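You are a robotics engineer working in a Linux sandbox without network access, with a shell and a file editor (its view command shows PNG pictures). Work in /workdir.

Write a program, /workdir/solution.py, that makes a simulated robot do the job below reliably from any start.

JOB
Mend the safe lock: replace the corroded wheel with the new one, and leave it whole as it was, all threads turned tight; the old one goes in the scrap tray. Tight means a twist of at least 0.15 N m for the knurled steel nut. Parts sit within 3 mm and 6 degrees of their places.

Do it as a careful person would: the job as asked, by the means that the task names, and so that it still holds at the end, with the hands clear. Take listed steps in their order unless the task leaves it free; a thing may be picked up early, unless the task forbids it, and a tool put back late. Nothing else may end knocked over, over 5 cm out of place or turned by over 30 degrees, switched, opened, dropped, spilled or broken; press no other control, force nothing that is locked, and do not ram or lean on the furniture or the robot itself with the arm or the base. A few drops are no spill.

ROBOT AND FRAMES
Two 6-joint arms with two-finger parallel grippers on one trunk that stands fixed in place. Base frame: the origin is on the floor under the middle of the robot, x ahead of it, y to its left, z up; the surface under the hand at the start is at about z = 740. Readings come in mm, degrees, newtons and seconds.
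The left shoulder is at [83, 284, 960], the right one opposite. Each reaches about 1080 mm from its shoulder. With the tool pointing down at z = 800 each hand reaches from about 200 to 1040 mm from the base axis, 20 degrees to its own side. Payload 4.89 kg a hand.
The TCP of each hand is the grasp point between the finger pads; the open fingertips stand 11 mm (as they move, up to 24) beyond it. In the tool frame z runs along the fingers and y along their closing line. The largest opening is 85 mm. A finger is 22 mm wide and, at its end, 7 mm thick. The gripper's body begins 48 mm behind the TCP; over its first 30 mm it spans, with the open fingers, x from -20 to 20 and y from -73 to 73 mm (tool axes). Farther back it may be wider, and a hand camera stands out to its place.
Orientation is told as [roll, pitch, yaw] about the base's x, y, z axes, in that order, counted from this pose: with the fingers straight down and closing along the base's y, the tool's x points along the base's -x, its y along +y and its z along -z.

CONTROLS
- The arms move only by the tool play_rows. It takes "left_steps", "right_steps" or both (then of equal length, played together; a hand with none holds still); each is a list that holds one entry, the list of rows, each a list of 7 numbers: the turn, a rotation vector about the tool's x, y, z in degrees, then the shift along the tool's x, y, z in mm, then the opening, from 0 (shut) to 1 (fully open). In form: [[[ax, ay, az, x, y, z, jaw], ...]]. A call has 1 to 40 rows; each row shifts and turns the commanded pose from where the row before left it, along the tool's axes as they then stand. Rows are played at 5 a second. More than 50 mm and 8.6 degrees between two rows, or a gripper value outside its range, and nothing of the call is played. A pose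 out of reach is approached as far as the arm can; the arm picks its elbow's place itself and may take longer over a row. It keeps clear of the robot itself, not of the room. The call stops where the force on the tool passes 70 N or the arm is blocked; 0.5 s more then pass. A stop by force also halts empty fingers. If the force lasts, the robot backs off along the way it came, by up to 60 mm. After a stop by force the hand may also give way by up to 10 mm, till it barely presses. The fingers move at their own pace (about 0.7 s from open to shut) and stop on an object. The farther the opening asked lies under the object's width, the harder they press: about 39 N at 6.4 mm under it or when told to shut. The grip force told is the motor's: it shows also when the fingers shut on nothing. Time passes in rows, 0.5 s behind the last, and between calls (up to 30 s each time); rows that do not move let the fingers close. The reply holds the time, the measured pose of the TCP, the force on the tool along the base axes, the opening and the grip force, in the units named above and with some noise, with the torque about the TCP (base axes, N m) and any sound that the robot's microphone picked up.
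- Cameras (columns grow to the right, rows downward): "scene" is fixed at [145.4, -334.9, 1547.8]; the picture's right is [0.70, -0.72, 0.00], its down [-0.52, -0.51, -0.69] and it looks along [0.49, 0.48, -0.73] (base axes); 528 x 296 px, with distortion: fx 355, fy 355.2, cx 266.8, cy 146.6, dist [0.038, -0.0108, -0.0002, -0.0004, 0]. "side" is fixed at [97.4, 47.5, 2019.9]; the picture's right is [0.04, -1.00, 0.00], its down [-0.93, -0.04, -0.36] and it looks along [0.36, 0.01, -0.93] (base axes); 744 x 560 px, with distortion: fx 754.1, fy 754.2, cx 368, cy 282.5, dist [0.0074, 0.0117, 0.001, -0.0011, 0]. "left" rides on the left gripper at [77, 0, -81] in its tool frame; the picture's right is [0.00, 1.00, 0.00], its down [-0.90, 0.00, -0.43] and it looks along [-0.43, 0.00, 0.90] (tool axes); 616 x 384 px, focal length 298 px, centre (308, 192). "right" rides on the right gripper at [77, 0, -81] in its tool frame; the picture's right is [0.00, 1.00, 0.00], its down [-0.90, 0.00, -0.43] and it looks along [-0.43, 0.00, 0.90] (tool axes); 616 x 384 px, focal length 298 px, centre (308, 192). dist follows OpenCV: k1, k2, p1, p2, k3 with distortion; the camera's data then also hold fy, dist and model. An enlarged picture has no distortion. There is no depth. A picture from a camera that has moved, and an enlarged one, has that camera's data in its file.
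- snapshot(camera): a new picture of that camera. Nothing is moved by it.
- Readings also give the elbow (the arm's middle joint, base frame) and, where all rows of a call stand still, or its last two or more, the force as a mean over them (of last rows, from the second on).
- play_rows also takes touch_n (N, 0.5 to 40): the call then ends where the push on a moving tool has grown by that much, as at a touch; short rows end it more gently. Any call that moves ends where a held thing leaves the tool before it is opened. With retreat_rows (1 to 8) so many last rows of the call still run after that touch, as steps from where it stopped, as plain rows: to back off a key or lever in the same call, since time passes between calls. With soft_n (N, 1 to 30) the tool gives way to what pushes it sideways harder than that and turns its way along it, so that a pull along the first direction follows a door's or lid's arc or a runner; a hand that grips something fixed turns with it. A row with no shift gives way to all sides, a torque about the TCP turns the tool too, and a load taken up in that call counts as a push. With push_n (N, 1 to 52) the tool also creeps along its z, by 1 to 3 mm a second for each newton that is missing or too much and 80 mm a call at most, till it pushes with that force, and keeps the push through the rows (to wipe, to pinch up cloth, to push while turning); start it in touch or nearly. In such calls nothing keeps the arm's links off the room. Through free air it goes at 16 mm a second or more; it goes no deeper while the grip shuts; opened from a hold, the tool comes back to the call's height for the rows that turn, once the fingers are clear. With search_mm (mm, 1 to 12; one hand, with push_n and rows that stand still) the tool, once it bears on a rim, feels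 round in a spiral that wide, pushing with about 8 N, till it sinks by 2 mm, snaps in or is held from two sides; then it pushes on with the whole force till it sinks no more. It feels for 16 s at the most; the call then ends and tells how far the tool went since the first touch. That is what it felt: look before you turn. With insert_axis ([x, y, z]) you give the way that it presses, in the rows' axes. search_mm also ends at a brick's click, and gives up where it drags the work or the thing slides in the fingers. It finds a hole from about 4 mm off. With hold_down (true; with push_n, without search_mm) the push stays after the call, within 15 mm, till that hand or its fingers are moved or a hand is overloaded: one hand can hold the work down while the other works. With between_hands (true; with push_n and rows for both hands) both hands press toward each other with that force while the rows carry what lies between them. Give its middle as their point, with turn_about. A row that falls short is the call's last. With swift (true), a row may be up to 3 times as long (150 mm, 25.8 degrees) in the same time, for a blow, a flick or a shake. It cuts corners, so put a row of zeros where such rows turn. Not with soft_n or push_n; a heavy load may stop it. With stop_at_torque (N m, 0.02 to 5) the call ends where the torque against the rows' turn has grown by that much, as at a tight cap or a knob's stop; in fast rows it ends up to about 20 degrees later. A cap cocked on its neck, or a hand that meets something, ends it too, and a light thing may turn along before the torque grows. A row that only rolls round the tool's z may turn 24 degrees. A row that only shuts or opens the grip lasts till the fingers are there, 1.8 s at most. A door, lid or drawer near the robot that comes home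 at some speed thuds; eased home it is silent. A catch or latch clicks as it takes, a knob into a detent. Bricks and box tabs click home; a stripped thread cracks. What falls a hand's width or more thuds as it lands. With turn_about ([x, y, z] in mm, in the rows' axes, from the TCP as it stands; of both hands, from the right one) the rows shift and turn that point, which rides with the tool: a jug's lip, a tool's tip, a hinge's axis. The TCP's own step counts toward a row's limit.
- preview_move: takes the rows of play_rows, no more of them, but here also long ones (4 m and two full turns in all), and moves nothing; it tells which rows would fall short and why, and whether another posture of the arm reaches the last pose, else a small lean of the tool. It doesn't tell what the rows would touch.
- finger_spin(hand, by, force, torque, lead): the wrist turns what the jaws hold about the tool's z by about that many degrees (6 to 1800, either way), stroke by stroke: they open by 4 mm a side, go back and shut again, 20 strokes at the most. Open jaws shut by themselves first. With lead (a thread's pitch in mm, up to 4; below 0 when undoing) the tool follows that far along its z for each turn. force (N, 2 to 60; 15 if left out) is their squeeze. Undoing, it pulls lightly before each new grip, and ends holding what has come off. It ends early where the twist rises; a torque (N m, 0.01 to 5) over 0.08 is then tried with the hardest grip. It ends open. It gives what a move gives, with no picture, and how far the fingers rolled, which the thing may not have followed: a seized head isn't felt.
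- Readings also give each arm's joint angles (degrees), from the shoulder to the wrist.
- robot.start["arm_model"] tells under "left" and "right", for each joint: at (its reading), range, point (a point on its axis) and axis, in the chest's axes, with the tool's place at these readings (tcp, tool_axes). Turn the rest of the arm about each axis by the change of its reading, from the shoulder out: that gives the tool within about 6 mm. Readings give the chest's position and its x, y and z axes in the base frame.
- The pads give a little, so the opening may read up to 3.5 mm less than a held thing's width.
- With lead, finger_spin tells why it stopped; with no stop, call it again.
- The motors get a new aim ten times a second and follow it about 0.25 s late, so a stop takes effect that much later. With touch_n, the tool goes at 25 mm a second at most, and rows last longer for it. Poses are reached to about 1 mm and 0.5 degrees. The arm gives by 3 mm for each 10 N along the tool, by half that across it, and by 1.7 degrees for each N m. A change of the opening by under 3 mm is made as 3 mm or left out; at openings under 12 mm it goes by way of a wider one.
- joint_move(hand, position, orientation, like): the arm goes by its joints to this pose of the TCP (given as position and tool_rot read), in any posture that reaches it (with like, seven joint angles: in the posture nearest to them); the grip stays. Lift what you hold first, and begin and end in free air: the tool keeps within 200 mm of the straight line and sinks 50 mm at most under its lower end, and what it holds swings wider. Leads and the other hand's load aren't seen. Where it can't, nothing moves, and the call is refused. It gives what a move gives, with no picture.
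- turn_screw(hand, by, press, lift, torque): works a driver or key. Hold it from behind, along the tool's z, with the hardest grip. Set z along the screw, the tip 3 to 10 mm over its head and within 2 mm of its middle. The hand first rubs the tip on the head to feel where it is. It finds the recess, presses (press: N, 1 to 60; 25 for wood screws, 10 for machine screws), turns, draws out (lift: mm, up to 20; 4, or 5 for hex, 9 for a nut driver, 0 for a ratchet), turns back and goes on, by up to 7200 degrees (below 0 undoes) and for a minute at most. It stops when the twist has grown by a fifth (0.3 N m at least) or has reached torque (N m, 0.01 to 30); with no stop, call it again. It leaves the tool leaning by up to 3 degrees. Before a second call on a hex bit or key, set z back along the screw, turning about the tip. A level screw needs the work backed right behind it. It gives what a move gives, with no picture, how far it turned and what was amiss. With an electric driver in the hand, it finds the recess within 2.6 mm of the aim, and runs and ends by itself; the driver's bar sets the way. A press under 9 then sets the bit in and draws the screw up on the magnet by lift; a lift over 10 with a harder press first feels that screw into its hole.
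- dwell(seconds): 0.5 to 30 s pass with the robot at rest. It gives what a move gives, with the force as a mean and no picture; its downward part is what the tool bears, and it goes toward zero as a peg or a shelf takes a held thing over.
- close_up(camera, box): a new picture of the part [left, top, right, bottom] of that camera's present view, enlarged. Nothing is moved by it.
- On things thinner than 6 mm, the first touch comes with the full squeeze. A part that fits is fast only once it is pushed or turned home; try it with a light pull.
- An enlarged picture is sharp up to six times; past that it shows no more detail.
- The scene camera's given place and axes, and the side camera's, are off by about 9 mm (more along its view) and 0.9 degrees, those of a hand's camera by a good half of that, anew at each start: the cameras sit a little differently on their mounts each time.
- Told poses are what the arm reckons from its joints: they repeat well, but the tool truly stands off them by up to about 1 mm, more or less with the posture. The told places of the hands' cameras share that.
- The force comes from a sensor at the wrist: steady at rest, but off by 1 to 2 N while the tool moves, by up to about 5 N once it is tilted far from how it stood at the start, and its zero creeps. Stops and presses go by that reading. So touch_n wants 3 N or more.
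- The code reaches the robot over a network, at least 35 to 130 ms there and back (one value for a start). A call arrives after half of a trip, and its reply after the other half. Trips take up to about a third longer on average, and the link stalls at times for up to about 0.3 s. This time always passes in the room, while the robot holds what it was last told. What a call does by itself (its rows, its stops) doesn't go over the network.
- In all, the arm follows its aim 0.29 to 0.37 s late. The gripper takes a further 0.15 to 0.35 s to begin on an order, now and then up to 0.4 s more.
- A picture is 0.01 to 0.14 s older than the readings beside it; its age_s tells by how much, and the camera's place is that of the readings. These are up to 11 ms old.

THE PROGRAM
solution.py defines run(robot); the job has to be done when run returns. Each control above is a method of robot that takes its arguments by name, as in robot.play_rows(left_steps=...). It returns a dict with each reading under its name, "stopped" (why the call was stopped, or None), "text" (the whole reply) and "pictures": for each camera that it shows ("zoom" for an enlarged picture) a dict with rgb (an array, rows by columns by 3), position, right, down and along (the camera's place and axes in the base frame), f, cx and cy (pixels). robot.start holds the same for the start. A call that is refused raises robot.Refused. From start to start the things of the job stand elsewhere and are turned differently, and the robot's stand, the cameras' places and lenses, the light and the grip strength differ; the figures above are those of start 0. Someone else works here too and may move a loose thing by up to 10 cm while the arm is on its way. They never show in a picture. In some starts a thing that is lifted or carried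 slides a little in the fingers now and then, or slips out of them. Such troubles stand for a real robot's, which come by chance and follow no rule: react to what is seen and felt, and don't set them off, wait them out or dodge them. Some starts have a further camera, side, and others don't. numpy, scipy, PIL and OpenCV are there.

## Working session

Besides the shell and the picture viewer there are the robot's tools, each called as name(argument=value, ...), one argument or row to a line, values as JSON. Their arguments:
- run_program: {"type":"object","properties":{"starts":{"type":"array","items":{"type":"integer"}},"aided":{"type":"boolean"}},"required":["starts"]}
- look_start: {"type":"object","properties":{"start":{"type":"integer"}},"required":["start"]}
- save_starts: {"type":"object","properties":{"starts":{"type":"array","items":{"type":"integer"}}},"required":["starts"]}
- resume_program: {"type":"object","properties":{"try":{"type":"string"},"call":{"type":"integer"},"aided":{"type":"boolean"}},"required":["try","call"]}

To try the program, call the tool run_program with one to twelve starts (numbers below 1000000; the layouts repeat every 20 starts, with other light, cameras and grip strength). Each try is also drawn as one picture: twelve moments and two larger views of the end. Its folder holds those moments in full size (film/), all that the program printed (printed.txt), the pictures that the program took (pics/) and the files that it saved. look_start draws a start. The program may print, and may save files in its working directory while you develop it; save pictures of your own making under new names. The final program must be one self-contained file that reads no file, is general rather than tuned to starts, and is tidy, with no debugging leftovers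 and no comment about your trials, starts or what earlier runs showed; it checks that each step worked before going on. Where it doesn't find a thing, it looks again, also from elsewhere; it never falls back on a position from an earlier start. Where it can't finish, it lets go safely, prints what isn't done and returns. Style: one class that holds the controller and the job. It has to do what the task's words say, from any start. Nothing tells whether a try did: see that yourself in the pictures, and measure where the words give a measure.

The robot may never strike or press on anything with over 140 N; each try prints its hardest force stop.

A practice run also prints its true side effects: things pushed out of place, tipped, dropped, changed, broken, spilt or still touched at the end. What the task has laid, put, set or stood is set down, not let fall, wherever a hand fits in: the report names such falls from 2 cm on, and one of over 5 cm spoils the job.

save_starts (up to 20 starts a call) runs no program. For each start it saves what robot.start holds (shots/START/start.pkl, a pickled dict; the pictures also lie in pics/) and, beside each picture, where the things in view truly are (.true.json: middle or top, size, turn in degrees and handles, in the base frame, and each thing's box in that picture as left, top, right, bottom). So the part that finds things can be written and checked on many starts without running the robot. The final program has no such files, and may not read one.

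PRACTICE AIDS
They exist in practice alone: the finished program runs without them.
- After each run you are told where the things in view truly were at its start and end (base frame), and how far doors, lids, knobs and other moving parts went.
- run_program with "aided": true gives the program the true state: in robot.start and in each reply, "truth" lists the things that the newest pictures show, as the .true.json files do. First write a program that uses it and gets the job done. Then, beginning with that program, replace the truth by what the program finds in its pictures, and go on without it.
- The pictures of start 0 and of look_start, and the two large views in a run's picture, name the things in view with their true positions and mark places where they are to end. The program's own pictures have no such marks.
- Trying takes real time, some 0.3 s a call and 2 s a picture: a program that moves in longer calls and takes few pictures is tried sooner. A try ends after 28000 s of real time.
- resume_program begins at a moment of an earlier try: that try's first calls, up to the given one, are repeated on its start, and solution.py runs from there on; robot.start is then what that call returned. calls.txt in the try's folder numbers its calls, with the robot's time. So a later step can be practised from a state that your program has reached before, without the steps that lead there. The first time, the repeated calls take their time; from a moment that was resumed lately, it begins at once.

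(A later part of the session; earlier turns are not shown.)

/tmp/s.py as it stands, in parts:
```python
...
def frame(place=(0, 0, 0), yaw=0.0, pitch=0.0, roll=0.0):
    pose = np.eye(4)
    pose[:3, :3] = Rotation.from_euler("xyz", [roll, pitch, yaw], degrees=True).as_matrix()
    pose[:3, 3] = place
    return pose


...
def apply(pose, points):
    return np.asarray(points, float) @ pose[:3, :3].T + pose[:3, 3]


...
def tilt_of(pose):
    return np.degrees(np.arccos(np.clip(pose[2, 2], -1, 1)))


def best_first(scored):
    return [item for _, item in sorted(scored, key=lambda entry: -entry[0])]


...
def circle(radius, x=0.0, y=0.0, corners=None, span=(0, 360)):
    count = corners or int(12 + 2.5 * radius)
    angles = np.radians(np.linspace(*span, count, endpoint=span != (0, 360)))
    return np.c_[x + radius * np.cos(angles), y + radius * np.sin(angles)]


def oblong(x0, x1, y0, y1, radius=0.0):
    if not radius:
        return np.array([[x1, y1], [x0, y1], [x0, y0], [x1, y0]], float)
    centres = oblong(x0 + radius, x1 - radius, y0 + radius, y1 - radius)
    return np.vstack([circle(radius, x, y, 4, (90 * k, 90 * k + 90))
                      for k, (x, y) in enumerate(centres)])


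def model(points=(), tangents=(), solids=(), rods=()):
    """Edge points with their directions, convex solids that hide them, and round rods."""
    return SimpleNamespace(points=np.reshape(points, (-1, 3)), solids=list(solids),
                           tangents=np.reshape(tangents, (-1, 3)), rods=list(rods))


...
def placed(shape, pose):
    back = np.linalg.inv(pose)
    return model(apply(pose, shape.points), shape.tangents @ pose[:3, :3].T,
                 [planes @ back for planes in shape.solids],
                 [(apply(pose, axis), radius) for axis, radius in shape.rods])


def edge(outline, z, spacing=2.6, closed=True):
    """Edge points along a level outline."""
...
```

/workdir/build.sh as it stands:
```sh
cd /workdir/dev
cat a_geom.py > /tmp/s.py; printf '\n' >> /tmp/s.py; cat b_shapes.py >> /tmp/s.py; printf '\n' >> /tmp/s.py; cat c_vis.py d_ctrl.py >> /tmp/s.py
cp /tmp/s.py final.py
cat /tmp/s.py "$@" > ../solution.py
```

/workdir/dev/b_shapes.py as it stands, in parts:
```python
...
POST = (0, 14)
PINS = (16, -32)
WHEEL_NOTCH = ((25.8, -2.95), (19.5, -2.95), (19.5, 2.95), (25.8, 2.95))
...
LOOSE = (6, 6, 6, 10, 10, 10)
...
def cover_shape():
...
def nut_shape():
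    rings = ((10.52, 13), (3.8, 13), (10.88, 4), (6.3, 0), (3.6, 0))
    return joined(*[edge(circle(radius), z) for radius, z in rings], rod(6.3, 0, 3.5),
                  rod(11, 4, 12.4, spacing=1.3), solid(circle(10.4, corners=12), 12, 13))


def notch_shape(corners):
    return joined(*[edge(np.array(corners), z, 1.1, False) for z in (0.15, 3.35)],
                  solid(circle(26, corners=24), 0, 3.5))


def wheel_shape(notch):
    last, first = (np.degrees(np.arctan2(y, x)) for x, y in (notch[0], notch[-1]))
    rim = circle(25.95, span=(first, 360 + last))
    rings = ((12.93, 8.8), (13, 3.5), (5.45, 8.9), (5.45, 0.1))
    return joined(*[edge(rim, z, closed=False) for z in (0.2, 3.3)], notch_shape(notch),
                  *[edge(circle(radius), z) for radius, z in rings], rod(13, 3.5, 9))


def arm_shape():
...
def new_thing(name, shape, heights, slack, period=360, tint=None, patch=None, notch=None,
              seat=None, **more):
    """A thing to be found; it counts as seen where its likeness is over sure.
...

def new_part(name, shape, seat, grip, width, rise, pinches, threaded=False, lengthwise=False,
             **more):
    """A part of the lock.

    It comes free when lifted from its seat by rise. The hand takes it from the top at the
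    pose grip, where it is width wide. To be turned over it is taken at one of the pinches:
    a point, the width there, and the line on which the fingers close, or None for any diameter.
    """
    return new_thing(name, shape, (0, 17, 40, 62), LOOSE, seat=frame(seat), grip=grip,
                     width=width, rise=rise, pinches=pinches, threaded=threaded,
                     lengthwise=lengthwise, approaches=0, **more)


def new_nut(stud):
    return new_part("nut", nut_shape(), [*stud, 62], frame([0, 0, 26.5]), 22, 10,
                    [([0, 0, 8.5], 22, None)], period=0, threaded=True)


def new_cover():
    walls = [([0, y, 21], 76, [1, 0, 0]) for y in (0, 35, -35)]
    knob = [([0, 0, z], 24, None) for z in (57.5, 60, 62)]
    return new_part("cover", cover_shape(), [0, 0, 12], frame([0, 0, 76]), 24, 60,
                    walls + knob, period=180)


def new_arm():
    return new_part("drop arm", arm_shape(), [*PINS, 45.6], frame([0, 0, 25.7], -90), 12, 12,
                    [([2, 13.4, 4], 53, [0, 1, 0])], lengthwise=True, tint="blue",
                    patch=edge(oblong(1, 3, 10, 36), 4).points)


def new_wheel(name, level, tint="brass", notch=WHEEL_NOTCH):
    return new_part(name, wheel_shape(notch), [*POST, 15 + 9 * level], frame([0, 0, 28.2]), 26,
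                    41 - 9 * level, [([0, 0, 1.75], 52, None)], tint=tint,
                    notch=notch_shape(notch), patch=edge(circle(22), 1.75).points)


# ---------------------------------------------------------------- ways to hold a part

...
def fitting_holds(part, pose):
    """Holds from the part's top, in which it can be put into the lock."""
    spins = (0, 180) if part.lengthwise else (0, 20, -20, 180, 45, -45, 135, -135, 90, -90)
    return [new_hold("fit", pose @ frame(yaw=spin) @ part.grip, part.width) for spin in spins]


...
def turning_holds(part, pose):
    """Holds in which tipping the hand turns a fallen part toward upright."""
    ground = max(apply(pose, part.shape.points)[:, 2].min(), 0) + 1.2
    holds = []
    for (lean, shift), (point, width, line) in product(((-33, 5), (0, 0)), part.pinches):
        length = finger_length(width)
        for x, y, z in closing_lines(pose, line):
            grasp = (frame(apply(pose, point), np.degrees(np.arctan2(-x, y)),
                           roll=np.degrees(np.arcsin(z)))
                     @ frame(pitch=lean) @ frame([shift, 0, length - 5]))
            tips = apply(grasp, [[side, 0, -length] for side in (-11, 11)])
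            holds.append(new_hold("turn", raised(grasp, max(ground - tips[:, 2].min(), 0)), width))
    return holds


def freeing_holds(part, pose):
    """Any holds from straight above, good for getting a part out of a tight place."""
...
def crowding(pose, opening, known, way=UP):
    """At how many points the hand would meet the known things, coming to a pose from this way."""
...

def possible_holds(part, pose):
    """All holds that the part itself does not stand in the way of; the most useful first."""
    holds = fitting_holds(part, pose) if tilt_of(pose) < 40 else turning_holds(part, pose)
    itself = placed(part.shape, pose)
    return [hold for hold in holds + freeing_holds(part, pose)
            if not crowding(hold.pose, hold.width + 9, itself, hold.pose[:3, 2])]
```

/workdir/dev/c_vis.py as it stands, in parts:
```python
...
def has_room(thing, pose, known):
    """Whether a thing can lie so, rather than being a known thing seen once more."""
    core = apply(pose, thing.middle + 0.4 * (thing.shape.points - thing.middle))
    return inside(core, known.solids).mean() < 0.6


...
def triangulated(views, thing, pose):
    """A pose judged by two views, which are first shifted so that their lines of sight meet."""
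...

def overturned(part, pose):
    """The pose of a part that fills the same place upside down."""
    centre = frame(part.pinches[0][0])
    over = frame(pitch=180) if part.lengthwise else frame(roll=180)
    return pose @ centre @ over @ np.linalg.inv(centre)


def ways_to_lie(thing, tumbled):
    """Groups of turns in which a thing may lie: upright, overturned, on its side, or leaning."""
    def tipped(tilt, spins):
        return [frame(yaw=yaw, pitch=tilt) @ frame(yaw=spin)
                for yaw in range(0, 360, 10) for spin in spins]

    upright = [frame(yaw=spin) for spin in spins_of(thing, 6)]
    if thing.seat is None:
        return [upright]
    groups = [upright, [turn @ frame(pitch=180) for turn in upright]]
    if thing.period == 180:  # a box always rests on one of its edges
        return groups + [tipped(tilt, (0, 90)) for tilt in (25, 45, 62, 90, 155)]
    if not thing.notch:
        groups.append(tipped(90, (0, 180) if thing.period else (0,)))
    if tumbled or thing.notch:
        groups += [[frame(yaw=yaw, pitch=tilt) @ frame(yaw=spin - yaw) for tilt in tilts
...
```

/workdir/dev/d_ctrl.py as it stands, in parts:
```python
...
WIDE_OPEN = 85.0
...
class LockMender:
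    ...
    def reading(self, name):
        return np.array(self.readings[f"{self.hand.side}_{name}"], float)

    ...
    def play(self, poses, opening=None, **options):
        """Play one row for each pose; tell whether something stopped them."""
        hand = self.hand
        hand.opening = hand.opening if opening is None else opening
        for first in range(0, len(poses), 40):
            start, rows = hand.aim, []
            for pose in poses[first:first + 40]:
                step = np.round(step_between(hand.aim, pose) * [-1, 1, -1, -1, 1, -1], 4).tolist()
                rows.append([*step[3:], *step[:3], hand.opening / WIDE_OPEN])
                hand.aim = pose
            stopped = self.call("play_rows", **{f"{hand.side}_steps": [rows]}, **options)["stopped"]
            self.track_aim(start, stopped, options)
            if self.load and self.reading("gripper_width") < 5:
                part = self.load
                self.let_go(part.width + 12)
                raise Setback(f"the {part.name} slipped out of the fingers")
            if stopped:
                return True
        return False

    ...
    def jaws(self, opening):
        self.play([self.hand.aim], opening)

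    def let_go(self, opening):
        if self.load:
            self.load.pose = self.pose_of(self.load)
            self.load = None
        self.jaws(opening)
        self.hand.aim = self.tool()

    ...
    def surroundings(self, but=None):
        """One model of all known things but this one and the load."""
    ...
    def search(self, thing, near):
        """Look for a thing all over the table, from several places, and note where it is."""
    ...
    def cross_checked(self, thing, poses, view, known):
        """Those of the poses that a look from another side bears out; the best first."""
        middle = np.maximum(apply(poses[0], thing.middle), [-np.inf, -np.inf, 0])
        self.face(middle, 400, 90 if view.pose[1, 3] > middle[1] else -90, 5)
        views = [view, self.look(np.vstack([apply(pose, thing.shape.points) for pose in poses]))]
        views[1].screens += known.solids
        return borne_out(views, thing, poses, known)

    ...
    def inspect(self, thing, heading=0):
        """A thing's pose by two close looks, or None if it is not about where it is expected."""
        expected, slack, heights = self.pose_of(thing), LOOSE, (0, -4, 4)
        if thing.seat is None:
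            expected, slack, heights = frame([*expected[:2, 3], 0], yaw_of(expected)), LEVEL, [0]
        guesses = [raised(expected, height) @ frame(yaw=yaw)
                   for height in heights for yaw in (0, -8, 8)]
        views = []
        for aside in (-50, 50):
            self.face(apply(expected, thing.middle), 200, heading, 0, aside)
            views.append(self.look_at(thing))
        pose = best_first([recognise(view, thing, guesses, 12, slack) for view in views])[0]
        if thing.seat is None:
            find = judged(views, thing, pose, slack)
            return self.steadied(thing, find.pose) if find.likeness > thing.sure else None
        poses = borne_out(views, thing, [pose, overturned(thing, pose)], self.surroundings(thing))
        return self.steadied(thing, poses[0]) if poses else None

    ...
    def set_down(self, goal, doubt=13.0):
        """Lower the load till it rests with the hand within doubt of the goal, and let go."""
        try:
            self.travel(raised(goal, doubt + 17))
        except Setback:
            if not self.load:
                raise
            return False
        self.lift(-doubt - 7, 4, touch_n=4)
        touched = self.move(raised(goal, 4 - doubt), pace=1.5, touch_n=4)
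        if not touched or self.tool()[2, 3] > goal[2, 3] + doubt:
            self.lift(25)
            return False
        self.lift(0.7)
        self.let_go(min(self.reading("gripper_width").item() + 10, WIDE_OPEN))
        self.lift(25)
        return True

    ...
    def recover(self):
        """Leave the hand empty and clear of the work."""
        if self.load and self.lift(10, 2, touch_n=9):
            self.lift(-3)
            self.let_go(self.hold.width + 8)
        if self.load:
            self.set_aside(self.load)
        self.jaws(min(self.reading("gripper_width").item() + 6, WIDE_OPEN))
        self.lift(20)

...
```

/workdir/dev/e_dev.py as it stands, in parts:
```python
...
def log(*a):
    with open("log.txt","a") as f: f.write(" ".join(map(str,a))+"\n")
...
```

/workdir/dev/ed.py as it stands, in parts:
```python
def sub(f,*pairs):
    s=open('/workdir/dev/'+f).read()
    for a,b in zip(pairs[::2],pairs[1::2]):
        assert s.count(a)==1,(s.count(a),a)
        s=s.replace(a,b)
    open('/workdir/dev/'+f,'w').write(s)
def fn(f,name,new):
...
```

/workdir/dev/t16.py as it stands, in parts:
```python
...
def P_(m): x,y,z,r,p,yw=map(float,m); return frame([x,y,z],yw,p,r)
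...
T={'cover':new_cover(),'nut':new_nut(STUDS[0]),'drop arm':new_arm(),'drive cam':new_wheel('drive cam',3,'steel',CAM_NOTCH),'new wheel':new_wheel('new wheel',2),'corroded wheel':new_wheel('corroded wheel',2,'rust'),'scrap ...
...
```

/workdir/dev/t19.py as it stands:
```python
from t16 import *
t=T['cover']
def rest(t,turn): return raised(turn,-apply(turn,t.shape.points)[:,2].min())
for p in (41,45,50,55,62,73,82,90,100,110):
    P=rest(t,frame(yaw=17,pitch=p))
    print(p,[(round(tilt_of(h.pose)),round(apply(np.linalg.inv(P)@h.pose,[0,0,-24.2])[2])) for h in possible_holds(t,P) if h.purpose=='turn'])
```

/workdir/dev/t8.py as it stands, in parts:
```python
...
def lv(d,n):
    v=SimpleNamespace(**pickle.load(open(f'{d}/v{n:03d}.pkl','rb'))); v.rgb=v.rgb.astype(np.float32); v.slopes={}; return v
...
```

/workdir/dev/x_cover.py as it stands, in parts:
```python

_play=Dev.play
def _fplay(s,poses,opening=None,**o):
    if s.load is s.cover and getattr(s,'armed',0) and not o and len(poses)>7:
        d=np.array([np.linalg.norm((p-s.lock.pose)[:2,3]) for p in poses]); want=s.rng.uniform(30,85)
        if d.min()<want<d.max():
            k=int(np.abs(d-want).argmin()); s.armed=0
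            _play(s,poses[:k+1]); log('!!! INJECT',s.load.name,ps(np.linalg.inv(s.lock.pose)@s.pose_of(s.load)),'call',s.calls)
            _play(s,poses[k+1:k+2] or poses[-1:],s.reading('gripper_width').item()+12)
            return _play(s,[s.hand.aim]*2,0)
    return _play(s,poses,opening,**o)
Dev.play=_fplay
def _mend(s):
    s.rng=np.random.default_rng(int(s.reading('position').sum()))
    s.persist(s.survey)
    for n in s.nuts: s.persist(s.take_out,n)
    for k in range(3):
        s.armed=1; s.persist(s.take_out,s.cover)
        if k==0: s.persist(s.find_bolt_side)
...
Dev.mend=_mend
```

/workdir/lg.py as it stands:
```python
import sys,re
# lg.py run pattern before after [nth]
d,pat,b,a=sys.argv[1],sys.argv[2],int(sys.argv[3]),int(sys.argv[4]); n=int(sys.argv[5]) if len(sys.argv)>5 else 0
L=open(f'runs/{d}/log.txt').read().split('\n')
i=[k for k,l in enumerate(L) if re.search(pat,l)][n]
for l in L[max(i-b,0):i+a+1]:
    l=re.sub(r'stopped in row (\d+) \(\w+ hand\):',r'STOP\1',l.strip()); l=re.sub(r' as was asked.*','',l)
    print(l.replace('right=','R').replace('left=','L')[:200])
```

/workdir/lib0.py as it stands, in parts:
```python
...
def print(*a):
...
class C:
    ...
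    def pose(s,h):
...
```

```bash
cd /workdir/dev && python - <<'E'
from ed import *
fn('b_shapes.py','new_part','''
def new_part(name, shape, seat, grip, width, rise, centre, pinches, threaded=False,
             lengthwise=False, **more):
    """A part of the lock.

    It comes free when lifted from its seat by rise. The hand takes it from the top at the
    pose grip, where it is width wide. Turned over about centre, it fills much the same place.
    To turn it over, the hand takes it at one of the pinches: a point counted from the centre,
    the width there, and the line on which the fingers close, or None for any diameter.
    """
    return new_thing(name, shape, (0, 17, 40, 62), LOOSE, seat=frame(seat), grip=grip,
                     width=width, rise=rise, centre=frame(centre), pinches=pinches,
                     threaded=threaded, lengthwise=lengthwise, approaches=0, **more)
''')
fn('b_shapes.py','new_nut','''
def new_nut(stud):
    return new_part("nut", nut_shape(), [*stud, 62], frame([0, 0, 26.5]), width=22, rise=10,
                    centre=[0, 0, 8.5], pinches=[([0, 0, 0], 22, None)], period=0, threaded=True)
''')
fn('b_shapes.py','new_cover','''
def new_cover():
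    walls = [([0, y, -4], 76, [1, 0, 0]) for y in (0, 35, -35)]
    knob = [([0, 0, z], 24, None) for z in (32.7, 35.2, 37.2, 40.2)]
    return new_part("cover", cover_shape(), [0, 0, 12], frame([0, 0, 76]), width=24, rise=60,
                    centre=[0, 0, 24.8], pinches=walls + knob, period=180)
''')
fn('b_shapes.py','new_arm','''
def new_arm():
    return new_part("drop arm", arm_shape(), [*PINS, 45.6], frame([0, 0, 25.7], -90), width=12,
                    rise=12, centre=[2, 13.4, 4], pinches=[([0, 0, 0], 53, [0, 1, 0])],
                    lengthwise=True, tint="blue", patch=edge(oblong(1, 3, 10, 36), 4).points)
''')
fn('b_shapes.py','new_wheel','''
def new_wheel(name, level, tint="brass", notch=WHEEL_NOTCH):
    return new_part(name, wheel_shape(notch), [*POST, 15 + 9 * level], frame([0, 0, 28.2]),
                    width=26, rise=41 - 9 * level, centre=[0, 0, 1.75],
                    pinches=[([0, 0, 0], 52, None)], tint=tint, notch=notch_shape(notch),
                    patch=edge(circle(22), 1.75).points)
''')
sub('b_shapes.py','frame(apply(pose, point), np.degrees','frame(apply(pose @ part.centre, point), np.degrees')
fn('b_shapes.py','possible_holds','''
def possible_holds(part, pose):
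    """The holds that the part itself leaves room for, if any; the most useful come first."""
    holds = fitting_holds(part, pose) if tilt_of(pose) < 40 else turning_holds(part, pose)
    others, itself = freeing_holds(part, pose), placed(part.shape, pose)
    return [hold for hold in holds + others
            if not crowding(hold.pose, hold.width + 9, itself, hold.pose[:3, 2])] or others
''')
fn('c_vis.py','overturned','')
fn('c_vis.py','borne_out','''
def overturned(part, pose):
    """The pose of a part that fills the same place upside down."""
    over = frame(pitch=180) if part.lengthwise else frame(roll=180)
    return pose @ part.centre @ over @ np.linalg.inv(part.centre)


def borne_out(views, thing, poses, known):
    """Those of the poses, refined, that two views confirm; the best supported comes first.

    The best pose of a part has to stand up to its overturned twin, too.
    """
    finds = [triangulated(views, thing, pose) for pose in poses]
    finds.sort(key=lambda find: find.evidence)
    for _ in range(0 if thing.seat is None else 2):
        finds.append(triangulated(views, thing, overturned(thing, finds[-1].pose)))
        if finds[-1].evidence < finds[-2].evidence:
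            break
    return best_first((find.evidence, find.pose) for find in finds
                      if find.likeness > thing.sure and has_room(thing, find.pose, known)
                      and apply(find.pose, thing.shape.points)[:, 2].min() > -7)
''')
sub('d_ctrl.py','borne_out(views, thing, [pose, overturned(thing, pose)], self.surroundings(thing))','borne_out(views, thing, [pose], self.surroundings(thing))',
 'hand.opening = hand.opening if opening is None else opening','hand.opening = hand.opening if opening is None else min(opening, WIDE_OPEN)',
 'self.let_go(min(self.reading("gripper_width").item() + 10, WIDE_OPEN))','self.let_go(self.reading("gripper_width").item() + 10)',
 'self.jaws(min(self.reading("gripper_width").item() + 6, WIDE_OPEN))','self.jaws(self.reading("gripper_width").item() + 6)')
E
cd .. ; sh build.sh e_dev.py x_cover.py && cd dev && python t19.py | tail -4 && cat > t20.py <<'E'
from t16 import *
t=T['cover']
# replay all inspections of the cover in run 026
for f in sorted(glob.glob('/workdir/runs/026_*/log.txt')):
    L=open(f).read().split('\n'); out=[]
    for i,l in enumerate(L):
        if 'inspect cover' in l:
            ms=[re.match(r' *rec #(\d+) cover (\S+) '+R,x) for x in L[i-6:i-4]]
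            if not all(ms): continue
            vs=[lv(f[:-8],int(m.group(1))) for m in ms]; P=P_(max(ms,key=lambda m:m.group(2)).groups()[2:])
            r=borne_out(vs,t,[P],model()); tr=re.search(r'true tilt (\d+)',l)
            out.append('%s/%s%s'%('%.0f'%tilt_of(r[0]) if r else '-',tr.group(1) if tr else '?','N' if 'None' in l else ''))
    print(f[-14:-8],*out)
E
python t20.py
```

```text
82 [(33, 58), (0, 59), (0, 61), (0, 64)]
90 [(33, 58), (0, 65)]
100 [(33, 58)]
110 [(33, 59)]
start2 -/?N 0/? 0/? -/?N 39/? 0/? 0/? 0/? 0/?
start3 -/7N 7/7 0/0 -/0N 0/0 -/44N 44/44 0/0 0/0 -/0N 0/0 -/0N 0/0 0/0 -/8N 8/8 0/0 -/90N 90/90 90/90 90/90 90/90 90/90 90/90 90/90 90/90 90/90 90/90 90/90 90/90 90/90 -/180N 180/180 90/90 0/0 -/29N 29/29 0/0
start6 -/10N 10/10 0/0 -/0N 0/0 -/51N 51/51 0/0 -/0 -/0N 0/0 0/0 -/45N 45/45 0/0 0/0 -/180N 180/180 90/90 0/0 -/16N 16/16 0/0
start9 -/7N 7/7 0/0 -/59N 59/59 0/0 0/0 -/0N 0/0 0/0 -/127N 127/127 127/127 127/127 127/127 127/127 127/127 127/127
```

```bash
cd /workdir && find runs -name "*.pkl" -delete; rm -rf runs/01* runs/020* runs/021*; sh build.sh e_dev.py x_cover.py; python -c "import solution"; cat dev/x_fault.py
```

```text
P_FAULT=0.5
_play=Dev.play
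def _fplay(s,poses,opening=None,**o):
    if not hasattr(s,'rng'):
        s.rng=np.random.default_rng(int(np.asarray(s.robot.start['pictures']['left']['rgb']).sum())%100000); s.done=set(); s.phase='out'
    if s.load is s.spare: s.phase='in'
    key=(id(s.load),s.phase)
    if s.load and not o and len(poses)>7 and key not in s.done and np.linalg.norm(poses[0][:2,3]-poses[-1][:2,3])>40:
        s.done.add(key)
        if s.rng.random()<P_FAULT:
            k=int(s.rng.integers(1,len(poses)-3))
            _play(s,poses[:k]); log('!!! INJECT',s.load.name,s.phase,ps(np.linalg.inv(s.lock.pose)@s.pose_of(s.load)),'call',s.calls)
            _play(s,poses[k:k+1],s.reading('gripper_width').item()+12)
            return _play(s,[s.hand.aim]*2,0)
    return _play(s,poses,opening,**o)
Dev.play=_fplay
```

run_program(
  starts=[2,9,3,13],
  aided=true,
)

```text
start 2: the program ran to its end; ended at 1042 s after 537 calls; force stops 0; side effects: none; picture: runs/027_start2/film.png
truly, at the start (base frame, mm): wheel middle [541.0, 236.0, 761.0], turned -89.0 degrees; safe lock cover middle [685.0, 70.0, 784.0], turned -90.0 degrees; knurled steel nut middle [712.0, 112.0, 809.0], turned -90.0 degrees; knurled steel nut middle [658.0, 28.0, 809.0], turned -90.0 degrees; scrap top [675.0, -123.0, 744.0], turned -127.0 degrees; safe lock parts board middle [605.0, 313.0, 748.0], turned -89.0 degrees; scrap tray middle [675.0, -123.0, 752.0], turned -127.0 degrees; safe lock leaflet middle [897.0, 112.0, 873.0], turned -86.0 degrees; safe lock plate middle [685.0, 70.0, 775.0], turned -90.0 degrees
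truly, at the end (base frame, mm): wheel middle [541.0, 236.0, 761.0], turned -89.0 degrees; drive cam middle [685.0, 84.0, 786.0], turned -90.0 degrees; blue drop arm middle [699.0, 51.0, 790.0], turned -87.0 degrees; safe lock cover middle [685.0, 70.0, 784.0], turned -91.0 degrees; knurled steel nut middle [537.0, -21.0, 751.0], turned 30.0 degrees; knurled steel nut middle [562.0, 70.0, 746.0], turned -109.0 degrees; scrap top [675.0, -123.0, 744.0], turned -127.0 degrees; safe lock plate middle [684.0, 70.0, 775.0], turned -91.0 degrees; scrap tray middle [675.0, -123.0, 752.0], turned -127.0 degrees; safe lock leaflet middle [897.0, 112.0, 873.0], turned -86.0 degrees; safe lock parts board middle [605.0, 313.0, 748.0], turned -89.0 degrees
Starting the step anew: the cover slipped out of the fingers.
Starting the step anew: the cover slipped out of the fingers.
Starting the step anew: the cover slipped out of the fingers.
Starting the step anew: the cover slipped out of the fingers.
Starting the step anew: the cover slipped out of the fingers.
Starting the step anew: the cover slipped out of the fingers.
The lock is mended and shut, and the corroded wheel lies in the scrap tray.

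start 9: the program ran to its end; ended at 1299 s after 627 calls; force stops 0; side effects: none; picture: runs/027_start9/film.png
truly, at the start (base frame, mm): wheel middle [563.0, 145.0, 761.0], turned -93.0 degrees; safe lock cover middle [685.0, -30.0, 784.0], turned -90.0 degrees; knurled steel nut middle [712.0, 12.0, 809.0], turned -90.0 degrees; knurled steel nut middle [658.0, -72.0, 809.0], turned -90.0 degrees; scrap top [665.0, -206.0, 744.0], turned -123.0 degrees; safe lock parts board middle [631.0, 217.0, 748.0], turned -93.0 degrees; scrap tray middle [665.0, -206.0, 752.0], turned -123.0 degrees; safe lock plate middle [685.0, -30.0, 775.0], turned -90.0 degrees
truly, at the end (base frame, mm): wheel middle [563.0, 145.0, 761.0], turned -93.0 degrees; safe lock cover middle [685.0, -30.0, 784.0], turned -90.0 degrees; knurled steel nut middle [575.0, 42.0, 746.0], turned -108.0 degrees; knurled steel nut middle [553.0, -7.0, 746.0], turned -136.0 degrees; scrap top [665.0, -206.0, 744.0], turned -123.0 degrees; safe lock plate middle [684.0, -30.0, 775.0], turned -90.0 degrees; scrap tray middle [665.0, -206.0, 752.0], turned -123.0 degrees; safe lock leaflet middle [895.0, -86.0, 873.0], turned -86.0 degrees; safe lock parts board middle [631.0, 217.0, 748.0], turned -93.0 degrees
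Starting the step anew: the cover slipped out of the fingers.
Starting the step anew: the cover slipped out of the fingers.
Starting the step anew: the cover slipped out of the fingers.
Starting the step anew: the cover slipped out of the fingers.
Starting the step anew: the cover slipped out of the fingers.
Starting the step anew: the cover slipped out of the fingers.
Starting the step anew: the cover does not go onto its seat.
The lock is mended and shut, and the corroded wheel lies in the scrap tray.

start 3: the program ran to its end; ended at 1005 s after 506 calls; force stops 0; side effects: none; picture: runs/027_start3/film.png
truly, at the start (base frame, mm): wheel middle [587.0, 176.0, 761.0], turned -92.0 degrees; safe lock cover middle [735.0, -30.0, 784.0], turned -90.0 degrees; knurled steel nut middle [762.0, 12.0, 809.0], turned -90.0 degrees; knurled steel nut middle [708.0, -72.0, 809.0], turned -90.0 degrees; scrap top [721.0, -190.0, 744.0], turned -110.0 degrees; safe lock parts board middle [655.0, 248.0, 748.0], turned -92.0 degrees; scrap tray middle [721.0, -190.0, 752.0], turned -110.0 degrees; safe lock plate middle [735.0, -30.0, 775.0], turned -90.0 degrees
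truly, at the end (base frame, mm): wheel middle [587.0, 176.0, 761.0], turned -92.0 degrees; safe lock cover middle [735.0, -30.0, 784.0], turned -90.0 degrees; knurled steel nut middle [625.0, 41.0, 746.0], turned -106.0 degrees; knurled steel nut middle [571.0, -6.0, 746.0], turned 24.0 degrees; scrap top [724.0, -193.0, 744.0], turned -110.0 degrees; safe lock plate middle [735.0, -30.0, 775.0], turned -90.0 degrees; scrap tray middle [724.0, -193.0, 752.0], turned -110.0 degrees; safe lock leaflet middle [971.0, -16.0, 873.0], turned -89.0 degrees; safe lock parts board middle [655.0, 248.0, 748.0], turned -92.0 degrees
Starting the step anew: the cover slipped out of the fingers.
Starting the step anew: the cover slipped out of the fingers.
Starting the step anew: the cover slipped out of the fingers.
Starting the step anew: the cover slipped out of the fingers.
Starting the step anew: the cover slipped out of the fingers.
Starting the step anew: the cover slipped out of the fingers.
The lock is mended and shut, and the corroded wheel lies in the scrap tray.

start 13: the program ran to its end; ended at 1392 s after 648 calls; force stops 0; side effects: none; picture: runs/027_start13/film.png
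truly, at the start (base frame, mm): wheel middle [566.0, 210.0, 761.0], turned -74.0 degrees; safe lock cover middle [685.0, 70.0, 784.0], turned -90.0 degrees; knurled steel nut middle [712.0, 112.0, 809.0], turned -90.0 degrees; knurled steel nut middle [658.0, 28.0, 809.0], turned -90.0 degrees; scrap top [708.0, -164.0, 744.0], turned -76.0 degrees; scrap tray middle [708.0, -164.0, 752.0], turned -76.0 degrees; safe lock parts board middle [609.0, 300.0, 748.0], turned -74.0 degrees; safe lock plate middle [685.0, 70.0, 775.0], turned -90.0 degrees
truly, at the end (base frame, mm): wheel middle [566.0, 210.0, 761.0], turned -74.0 degrees; drive cam middle [685.0, 84.0, 786.0], turned -90.0 degrees; blue drop arm middle [701.0, 51.0, 790.0], turned -92.0 degrees; safe lock cover middle [685.0, 70.0, 784.0], turned -90.0 degrees; knurled steel nut middle [565.0, -10.0, 746.0], turned -65.0 degrees; knurled steel nut middle [557.0, 78.0, 746.0], turned -120.0 degrees; scrap top [708.0, -164.0, 744.0], turned -76.0 degrees; safe lock plate middle [685.0, 70.0, 775.0], turned -90.0 degrees; safe lock leaflet middle [918.0, 76.0, 873.0], turned -91.0 degrees; scrap tray middle [708.0, -164.0, 752.0], turned -76.0 degrees; safe lock parts board middle [609.0, 300.0, 748.0], turned -74.0 degrees
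Starting the step anew: the cover slipped out of the fingers.
Starting the step anew: the cover slipped out of the fingers.
Starting the step anew: the cover slipped out of the fingers.
Starting the step anew: the cover slipped out of the fingers.
Starting the step anew: the cover does not go onto its seat.
Starting the step anew: the cover slipped out of the fingers.
Starting the step anew: the cover slipped out of the fingers.
The lock is mended and shut, and the corroded wheel lies in the scrap tray.
```

```bash
cd /workdir && find runs -name "*.pkl" -delete; sh build.sh e_dev.py x_fault.py; cp dev/final.py dev/cand_028.py; python -c "import solution"
```

```text
(no output)
```

run_program(
  starts=[1,5,8,11,14,17],
  aided=true,
)

```text
start 1: the program ran to its end; ended at 545 s after 300 calls; force stops 0; side effects: none; picture: runs/028_start1/film.png
truly, at the start (base frame, mm): wheel middle [573.0, 139.0, 761.0], turned -102.0 degrees; safe lock cover middle [735.0, -80.0, 784.0], turned -90.0 degrees; knurled steel nut middle [762.0, -38.0, 809.0], turned -90.0 degrees; knurled steel nut middle [708.0, -122.0, 809.0], turned -90.0 degrees; scrap top [734.0, -285.0, 744.0], turned -58.0 degrees; scrap tray middle [734.0, -285.0, 752.0], turned -58.0 degrees; safe lock parts board middle [652.0, 199.0, 748.0], turned -102.0 degrees; safe lock plate middle [735.0, -80.0, 775.0], turned -90.0 degrees
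truly, at the end (base frame, mm): wheel middle [573.0, 139.0, 761.0], turned -102.0 degrees; safe lock cover middle [735.0, -80.0, 784.0], turned -90.0 degrees; knurled steel nut middle [622.0, -158.0, 746.0], turned -156.0 degrees; knurled steel nut middle [615.0, -80.0, 746.0], turned -165.0 degrees; scrap top [734.0, -285.0, 744.0], turned -58.0 degrees; safe lock plate middle [735.0, -80.0, 775.0], turned -90.0 degrees; scrap tray middle [734.0, -285.0, 752.0], turned -58.0 degrees; safe lock leaflet middle [972.0, -133.0, 873.0], turned -91.0 degrees; safe lock parts board middle [652.0, 199.0, 748.0], turned -102.0 degrees
Starting the step anew: the nut slipped out of the fingers.
Starting the step anew: the left hand did not get to where it was sent.
Starting the step anew: the left hand did not get to where it was sent.
Starting the step anew: the left hand did not get to where it was sent.
Starting the step anew: the left hand did not get to where it was sent.
Starting the step anew: the left hand did not get to where it was sent.
Starting the step anew: the left hand did not get to where it was sent.
Starting the step anew: the left hand did not get to where it was sent.
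The job is not done: the left hand did not get to where it was sent. Not in the lock: nut, nut, new wheel.
The hand stays where it is: the left hand did not get to where it was sent.

start 5: the program ran to its end; ended at 1876 s after 841 calls; force stops 0; side effects: none; picture: runs/028_start5/film.png
truly, at the start (base frame, mm): wheel middle [521.0, 237.0, 761.0], turned -101.0 degrees; safe lock cover middle [635.0, 70.0, 784.0], turned -90.0 degrees; knurled steel nut middle [662.0, 112.0, 809.0], turned -90.0 degrees; knurled steel nut middle [608.0, 28.0, 809.0], turned -90.0 degrees; scrap top [548.0, -137.0, 744.0], turned -102.0 degrees; scrap tray middle [548.0, -137.0, 752.0], turned -102.0 degrees; safe lock parts board middle [599.0, 298.0, 748.0], turned -101.0 degrees; safe lock plate middle [635.0, 70.0, 775.0], turned -90.0 degrees
truly, at the end (base frame, mm): wheel middle [634.0, 86.0, 759.0], turned -91.0 degrees; wheel middle [634.0, 86.0, 768.0], turned -91.0 degrees; wheel middle [634.0, 86.0, 777.0], turned -91.0 degrees; drive cam middle [634.0, 86.0, 786.0], turned -91.0 degrees; blue drop arm middle [649.0, 53.0, 790.0], turned -91.0 degrees; safe lock cover middle [635.0, 72.0, 784.0], turned -91.0 degrees; knurled steel nut middle [662.0, 113.0, 809.0], turned 59.0 degrees; knurled steel nut middle [606.0, 30.0, 809.0], turned -101.0 degrees; corroded wheel middle [547.0, -137.0, 748.0], turned -91.0 degrees; scrap top [548.0, -137.0, 744.0], turned -102.0 degrees; safe lock parts board middle [600.0, 298.0, 748.0], turned -101.0 degrees; scrap tray middle [548.0, -137.0, 752.0], turned -102.0 degrees
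Starting the step anew: the nut slipped out of the fingers.
Starting the step anew: the cover slipped out of the fingers.
Starting the step anew: the drop arm slipped out of the fingers.
Starting the step anew: the new wheel slipped out of the fingers.
Starting the step anew: the drop arm slipped out of the fingers.
Starting the step anew: the cover slipped out of the fingers.
The lock is mended and shut, and the corroded wheel lies in the scrap tray.

start 8: the program ran to its end; ended at 2374 s after 1299 calls; force stops 0; side effects: sl nut1 on the floor; picture: runs/028_start8/film.png
truly, at the start (base frame, mm): wheel middle [592.0, 167.0, 761.0], turned -91.0 degrees; safe lock cover middle [735.0, -30.0, 784.0], turned -90.0 degrees; knurled steel nut middle [762.0, 12.0, 809.0], turned -90.0 degrees; knurled steel nut middle [708.0, -72.0, 809.0], turned -90.0 degrees; scrap top [673.0, -242.0, 744.0], turned -123.0 degrees; safe lock parts board middle [659.0, 241.0, 748.0], turned -91.0 degrees; scrap tray middle [673.0, -242.0, 752.0], turned -123.0 degrees; safe lock plate middle [735.0, -30.0, 775.0], turned -90.0 degrees
truly, at the end (base frame, mm): wheel middle [592.0, 167.0, 761.0], turned -91.0 degrees; safe lock cover middle [735.0, -30.0, 784.0], turned -90.0 degrees; knurled steel nut middle [762.0, 12.0, 809.0], turned -90.0 degrees; knurled steel nut middle [1069.0, 188.0, 11.0], turned -99.0 degrees; scrap top [673.0, -242.0, 744.0], turned -123.0 degrees; safe lock parts board middle [659.0, 241.0, 748.0], turned -91.0 degrees; scrap tray middle [673.0, -242.0, 752.0], turned -123.0 degrees
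Starting the step anew: the nut slipped out of the fingers.
Starting the step anew: the nut was not found.
Starting the step anew: the nut was not found.
Starting the step anew: the nut was not found.
Starting the step anew: the nut was not found.
Starting the step anew: the nut was not found.
Starting the step anew: the nut was not found.
The job is not done: the nut was not found. Not in the lock: nut, new wheel.

start 11: the program ran to its end; ended at 1369 s after 705 calls; force stops 0; side effects: none; picture: runs/028_start11/film.png
truly, at the start (base frame, mm): wheel middle [589.0, 250.0, 761.0], turned -77.0 degrees; safe lock cover middle [685.0, 70.0, 784.0], turned -90.0 degrees; knurled steel nut middle [712.0, 112.0, 809.0], turned -90.0 degrees; knurled steel nut middle [658.0, 28.0, 809.0], turned -90.0 degrees; scrap top [711.0, -159.0, 744.0], turned -104.0 degrees; scrap tray middle [711.0, -159.0, 752.0], turned -104.0 degrees; safe lock parts board middle [636.0, 338.0, 748.0], turned -77.0 degrees; safe lock plate middle [685.0, 70.0, 775.0], turned -90.0 degrees; safe lock leaflet middle [902.0, 62.0, 873.0], turned -91.0 degrees
truly, at the end (base frame, mm): wheel middle [685.0, 85.0, 759.0], turned -90.0 degrees; wheel middle [685.0, 85.0, 768.0], turned -90.0 degrees; wheel middle [684.0, 85.0, 777.0], turned -91.0 degrees; drive cam middle [684.0, 85.0, 786.0], turned -91.0 degrees; blue drop arm middle [700.0, 52.0, 790.0], turned -90.0 degrees; safe lock cover middle [685.0, 71.0, 784.0], turned -90.0 degrees; knurled steel nut middle [712.0, 113.0, 809.0], turned 19.0 degrees; knurled steel nut middle [658.0, 29.0, 809.0], turned -60.0 degrees; corroded wheel middle [712.0, -160.0, 748.0], turned -91.0 degrees; scrap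 top [711.0, -159.0, 744.0], turned -104.0 degrees; safe lock parts board middle [636.0, 338.0, 748.0], turned -77.0 degrees; scrap tray middle [711.0, -159.0, 752.0], turned -104.0 degrees
Starting the step anew: the nut slipped out of the fingers.
Starting the step anew: the cover slipped out of the fingers.
Starting the step anew: the drop arm slipped out of the fingers.
Starting the step anew: the drive cam slipped out of the fingers.
Starting the step anew: the drop arm slipped out of the fingers.
The lock is mended and shut, and the corroded wheel lies in the scrap tray.

start 14: the program ran to its end; ended at 1516 s after 745 calls; force stops 0; side effects: none; picture: runs/028_start14/film.png
truly, at the start (base frame, mm): wheel middle [600.0, 194.0, 761.0], turned -95.0 degrees; safe lock cover middle [735.0, 20.0, 784.0], turned -90.0 degrees; knurled steel nut middle [762.0, 62.0, 809.0], turned -90.0 degrees; knurled steel nut middle [708.0, -22.0, 809.0], turned -90.0 degrees; scrap top [702.0, -207.0, 744.0], turned -120.0 degrees; scrap tray middle [702.0, -207.0, 752.0], turned -120.0 degrees; safe lock parts board middle [671.0, 264.0, 748.0], turned -95.0 degrees; safe lock plate middle [735.0, 20.0, 775.0], turned -90.0 degrees
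truly, at the end (base frame, mm): wheel middle [734.0, 33.0, 777.0], turned -90.0 degrees; safe lock cover middle [734.0, 19.0, 784.0], turned -90.0 degrees; knurled steel nut middle [761.0, 61.0, 809.0], turned -14.0 degrees; knurled steel nut middle [707.0, -23.0, 809.0], turned 15.0 degrees; corroded wheel middle [702.0, -207.0, 748.0], turned -89.0 degrees; scrap top [702.0, -207.0, 744.0], turned -120.0 degrees; safe lock parts board middle [671.0, 264.0, 748.0], turned -95.0 degrees; scrap tray middle [702.0, -207.0, 752.0], turned -120.0 degrees
Starting the step anew: the nut slipped out of the fingers.
Starting the step anew: the corroded wheel slipped out of the fingers.
Starting the step anew: the new wheel slipped out of the fingers.
Starting the step anew: the drive cam slipped out of the fingers.
Starting the step anew: the nut slipped out of the fingers.
The lock is mended and shut, and the corroded wheel lies in the scrap tray.

start 17: the program ran to its end; ended at 1428 s after 718 calls; force stops 0; side effects: none; picture: runs/028_start17/film.png
truly, at the start (base frame, mm): wheel middle [512.0, 362.0, 761.0], turned -122.0 degrees; safe lock cover middle [685.0, 120.0, 784.0], turned -90.0 degrees; knurled steel nut middle [712.0, 162.0, 809.0], turned -90.0 degrees; knurled steel nut middle [658.0, 78.0, 809.0], turned -90.0 degrees; scrap top [707.0, -86.0, 744.0], turned -81.0 degrees; safe lock parts board middle [607.0, 392.0, 748.0], turned -122.0 degrees; scrap tray middle [707.0, -86.0, 752.0], turned -81.0 degrees; safe lock plate middle [685.0, 120.0, 775.0], turned -90.0 degrees; safe lock leaflet middle [902.0, 86.0, 873.0], turned -94.0 degrees
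truly, at the end (base frame, mm): wheel middle [685.0, 134.0, 759.0], turned -90.0 degrees; wheel middle [686.0, 134.0, 768.0], turned -90.0 degrees; wheel middle [685.0, 134.0, 777.0], turned -90.0 degrees; drive cam middle [686.0, 134.0, 786.0], turned -89.0 degrees; blue drop arm middle [701.0, 102.0, 790.0], turned -89.0 degrees; safe lock cover middle [686.0, 120.0, 784.0], turned -90.0 degrees; knurled steel nut middle [713.0, 162.0, 809.0], turned 4.0 degrees; knurled steel nut middle [659.0, 78.0, 809.0], turned -12.0 degrees; corroded wheel middle [706.0, -85.0, 748.0], turned -91.0 degrees; scrap top [707.0, -86.0, 744.0], turned -81.0 degrees; safe lock parts board middle [607.0, 392.0, 748.0], turned -122.0 degrees
Starting the step anew: the nut slipped out of the fingers.
Starting the step anew: the drive cam slipped out of the fingers.
Starting the step anew: the new wheel slipped out of the fingers.
Starting the step anew: the drop arm slipped out of the fingers.
The lock is mended and shut, and the corroded wheel lies in the scrap tray.
```

```bash
cd /workdir && ls runs | tail -7 && python lg.py 028_start1 "did not get to where" 26 24 | grep -v "^rec" | cut -c1-230
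```

```text
027_start9
028_start1
028_start11
028_start14
028_start17
028_start5
028_start8
inspect nut [754.3 -48.0 72.1|r-88.8 p32.0 y143.0] err [ 1.3 -0.2 -1.8] true tilt 90 yaw 53.0
CHOOSE_HOLD nut
choose_hold -> turn [745.3 -59.7 91.1|r0.0 p-33.0 y52.3] w22
c261 L15 t498 [736.5 -71.7 118.0|r0.1 p-32.9 y52.4] F -1.2 0.5 -0.1 Tz -0.05 w 31.2 0.0
c262 L1 touch_n=8 t499 [736.2 -71.7 114.6|r0.2 p-32.9 y52.3] F -0.5 -0.2 -0.1 Tz 0.02 w 31.2 0.0
c264 L1 t500 [737.0 -69.4 112.3|r0.2 p-32.9 y54.3] F -1.1 -0.5 -0.7 Tz -0.01 w 31.2 0.0
c265 L11 touch_n=4 t502 [746.3 -57.4 90.8|r0.2 p-32.9 y54.2] F -1.2 -0.3 0.1 Tz -0.03 w 31.2 0.1
c266 L1 t504 [746.3 -57.5 90.9|r0.2 p-32.9 y54.2] F -1.2 -0.2 0.2 Tz -0.03 w 21.6 19.9
c267 L3 touch_n=9 t505 [746.1 -57.4 102.7|r0.2 p-32.9 y54.2] F -1.5 0.0 -0.8 Tz -0.08 w 21.6 19.8
held [0.5 0.3 -28.1|r-36.7 p20.2 y115.6]
SET_ASIDE nut
SET_DOWN [616.9 -168.1 21.5|r0.0 p41.2 y-116.3] 13
c269 L37 t513 [616.4 -167.2 109.0|r0.2 p40.5 y-116.3] F -1.3 0.0 -0.3 Tz -0.08 w 21.6 20.0
c270 L12 touch_n=8 t516 [617.4 -168.1 51.2|r0.3 p40.9 y-116.2] F -1.3 -0.2 0.2 Tz -0.07 w 21.6 19.9
c271 L5 touch_n=4 t518 [617.8 -168.0 31.0|r-0.2 p41.5 y-116.5] F -1.7 -0.1 -0.5 Tz -0.09 w 21.6 19.5
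c272 L13 touch_n=4 t520 [617.4 -168.6 25.3|r-0.2 p41.5 y-116.5] F -1.3 -0.3 0.1 Tz -0.08 w 21.6 20.1 STOP7 TOUCH
c273 L1 t521 [617.7 -168.8 26.2|r-0.2 p41.5 y-116.5] F -1.2 0.1 -0.4 Tz -0.08 w 21.6 19.7
c274 L1 t522 [617.7 -168.8 26.2|r-0.2 p41.5 y-116.5] F -1.1 0.0 -0.2 Tz -0.07 w 31.7 0.1
c275 L4 t523 [617.4 -168.7 50.7|r-0.2 p41.5 y-116.5] F -1.1 0.1 -0.4 Tz -0.09 w 31.7 0.2
set_down -> True
TAKE_OUT cover
c276 L30 t525 [617.6 -168.6 99.2|r0.0 p41.4 y-116.1] F -1.6 0.4 -0.6 Tz -0.13 w 84.7 0.1
!!! SETBACK take_out the left hand did not get to where it was sent
RECOVER
c277 L1 t526 [617.6 -168.6 99.2|r0.0 p41.4 y-116.1] F -1.6 0.1 -0.5 Tz -0.13 w 84.7 0.1
c278 L3 t527 [617.5 -168.7 100.4|r0.0 p41.4 y-116.1] F -1.6 -0.1 -0.5 Tz -0.13 w 84.7 0.1
LOCATE lock
c279 L24 t528 [617.5 -168.7 100.3|r0.0 p41.4 y-116.1] F -1.5 0.0 -0.5 Tz -0.12 w 84.7 0.2
!!! SETBACK locate the left hand did not get to where it was sent
RECOVER
c280 L1 t528 [617.5 -168.7 100.3|r0.0 p41.4 y-116.1] F -1.5 -0.3 -0.4 Tz -0.09 w 84.7 0.0
c281 L3 t529 [617.5 -168.7 100.3|r0.0 p41.4 y-116.1] F -1.7 -0.4 -0.5 Tz -0.11 w 84.7 0.2
LOCATE lock
c282 L24 t530 [617.5 -168.7 100.3|r0.0 p41.4 y-116.1] F -1.5 -0.1 -0.5 Tz -0.11 w 84.7 0.0
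!!! SETBACK locate the left hand did not get to where it was sent
RECOVER
c283 L1 t531 [617.5 -168.7 100.3|r0.0 p41.4 y-116.1] F -1.6 0.0 -0.5 Tz -0.11 w 84.7 0.1
c284 L3 t532 [617.5 -168.7 100.3|r0.0 p41.4 y-116.1] F -1.6 -0.2 -0.4 Tz -0.12 w 84.7 0.1
LOCATE lock
c285 L24 t532 [617.5 -168.7 100.3|r0.0 p41.4 y-116.1] F -1.6 -0.4 -0.4 Tz -0.1 w 84.7 0.0
!!! SETBACK locate the left hand did not get to where it was sent
RECOVER
c286 L1 t533 [617.5 -168.7 100.3|r0.0 p41.4 y-116.1] F -1.4 -0.2 -0.5 Tz -0.1 w 84.7 0.1
c287 L3 t534 [617.5 -168.7 100.3|r0.0 p41.4 y-116.1] F -1.5 -0.4 -0.6 Tz -0.09 w 84.7 0.1
LOCATE lock
c288 L24 t535 [617.5 -168.7 100.3|r0.0 p41.4 y-116.1] F -1.5 -0.4 -0.5 Tz -0.09 w 84.7 0.1
!!! SETBACK locate the left hand did not get to where it was sent
```

```bash
cd /workdir && python lg.py 028_start8 "SETBACK" 10 2 | cut -c1-200
```

```text
c92 L4 touch_n=9 t199 [707.1 -72.3 112.6|r0.1 p0.3 y134.4] F -0.7 0.1 -0.6 Tz 0.0 w 21.6 41.6
rec #21 nut 0.83 [707.1 -72.2 85.6|r0.2 p0.1 y134.5] n=10 0.1s
held [0.2 -0.2 -27.0|r0.1 p-0.2 y-0.0]
SET_ASIDE nut
SET_DOWN [612.1 -29.9 27.0|r0.0 p0.2 y0.2] 13
c94 L3 t201 [701.8 -70.1 112.1|r0.1 p0.3 y126.7] F -0.8 0.4 -0.5 Tz -0.01 w 21.6 41.9
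!!! INJECT nut out [-32.3 -39.6 84.7|r0.2 p0.4 y126.5] call 94
c95 L1 t203 [695.7 -67.8 111.4|r0.1 p0.3 y118.7] F -0.5 0.0 -0.2 Tz -0.01 w 33.1 0.1
c96 L2 t204 [695.7 -67.8 111.5|r0.1 p0.3 y118.7] F -0.9 0.0 -0.3 Tz -0.01 w 0.0 29.8 heard: thud
c97 L1 t206 [695.7 -67.8 111.5|r0.1 p0.3 y118.7] F -0.7 -0.3 -0.2 Tz -0.01 w 34.1 0.1
!!! SETBACK set_down the nut slipped out of the fingers
RECOVER
c98 L1 t207 [695.7 -67.8 111.5|r0.1 p0.3 y118.7] F -0.8 0.1 -0.3 Tz -0.01 w 40.1 0.1
```

```bash
cd /workdir && ls runs/028_start1 | grep -v "^[rv][0-9]" | head; sed -n '274,279p' runs/028_start1/calls.txt | cut -c1-400; cat > /tmp/probe.py <<'E'
import numpy as np
def run(robot):
    s=robot.start
    print({k:s[k] for k in s if k.startswith('left_')})
    print(s['arm_model']['left']['range'] if 'arm_model' in s else '')
    from scipy.spatial.transform import Rotation
    r,p,y=s['left_tool_rot']; R=Rotation.from_euler('xyz',[r,p,y],degrees=True).as_matrix()
    up=(R.T@[0,0,25])*[-1,1,-1]
    rows=[[0,0,0,*up.tolist(),1.0]]*4
    print(robot.preview_move(left_steps=[rows])['text'][-600:])
    x=robot.play_rows(left_steps=[rows]); print(x['stopped'], x['text'])
E
cp /tmp/probe.py solution.py
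```

```text
calls.txt
film
film.png
log.txt
pics
printed.txt
solution.py
274 522.0 s play_rows
275 523.4 s play_rows
276 525.0 s play_rows
277 525.8 s play_rows
278 526.7 s play_rows
279 527.5 s play_rows
```

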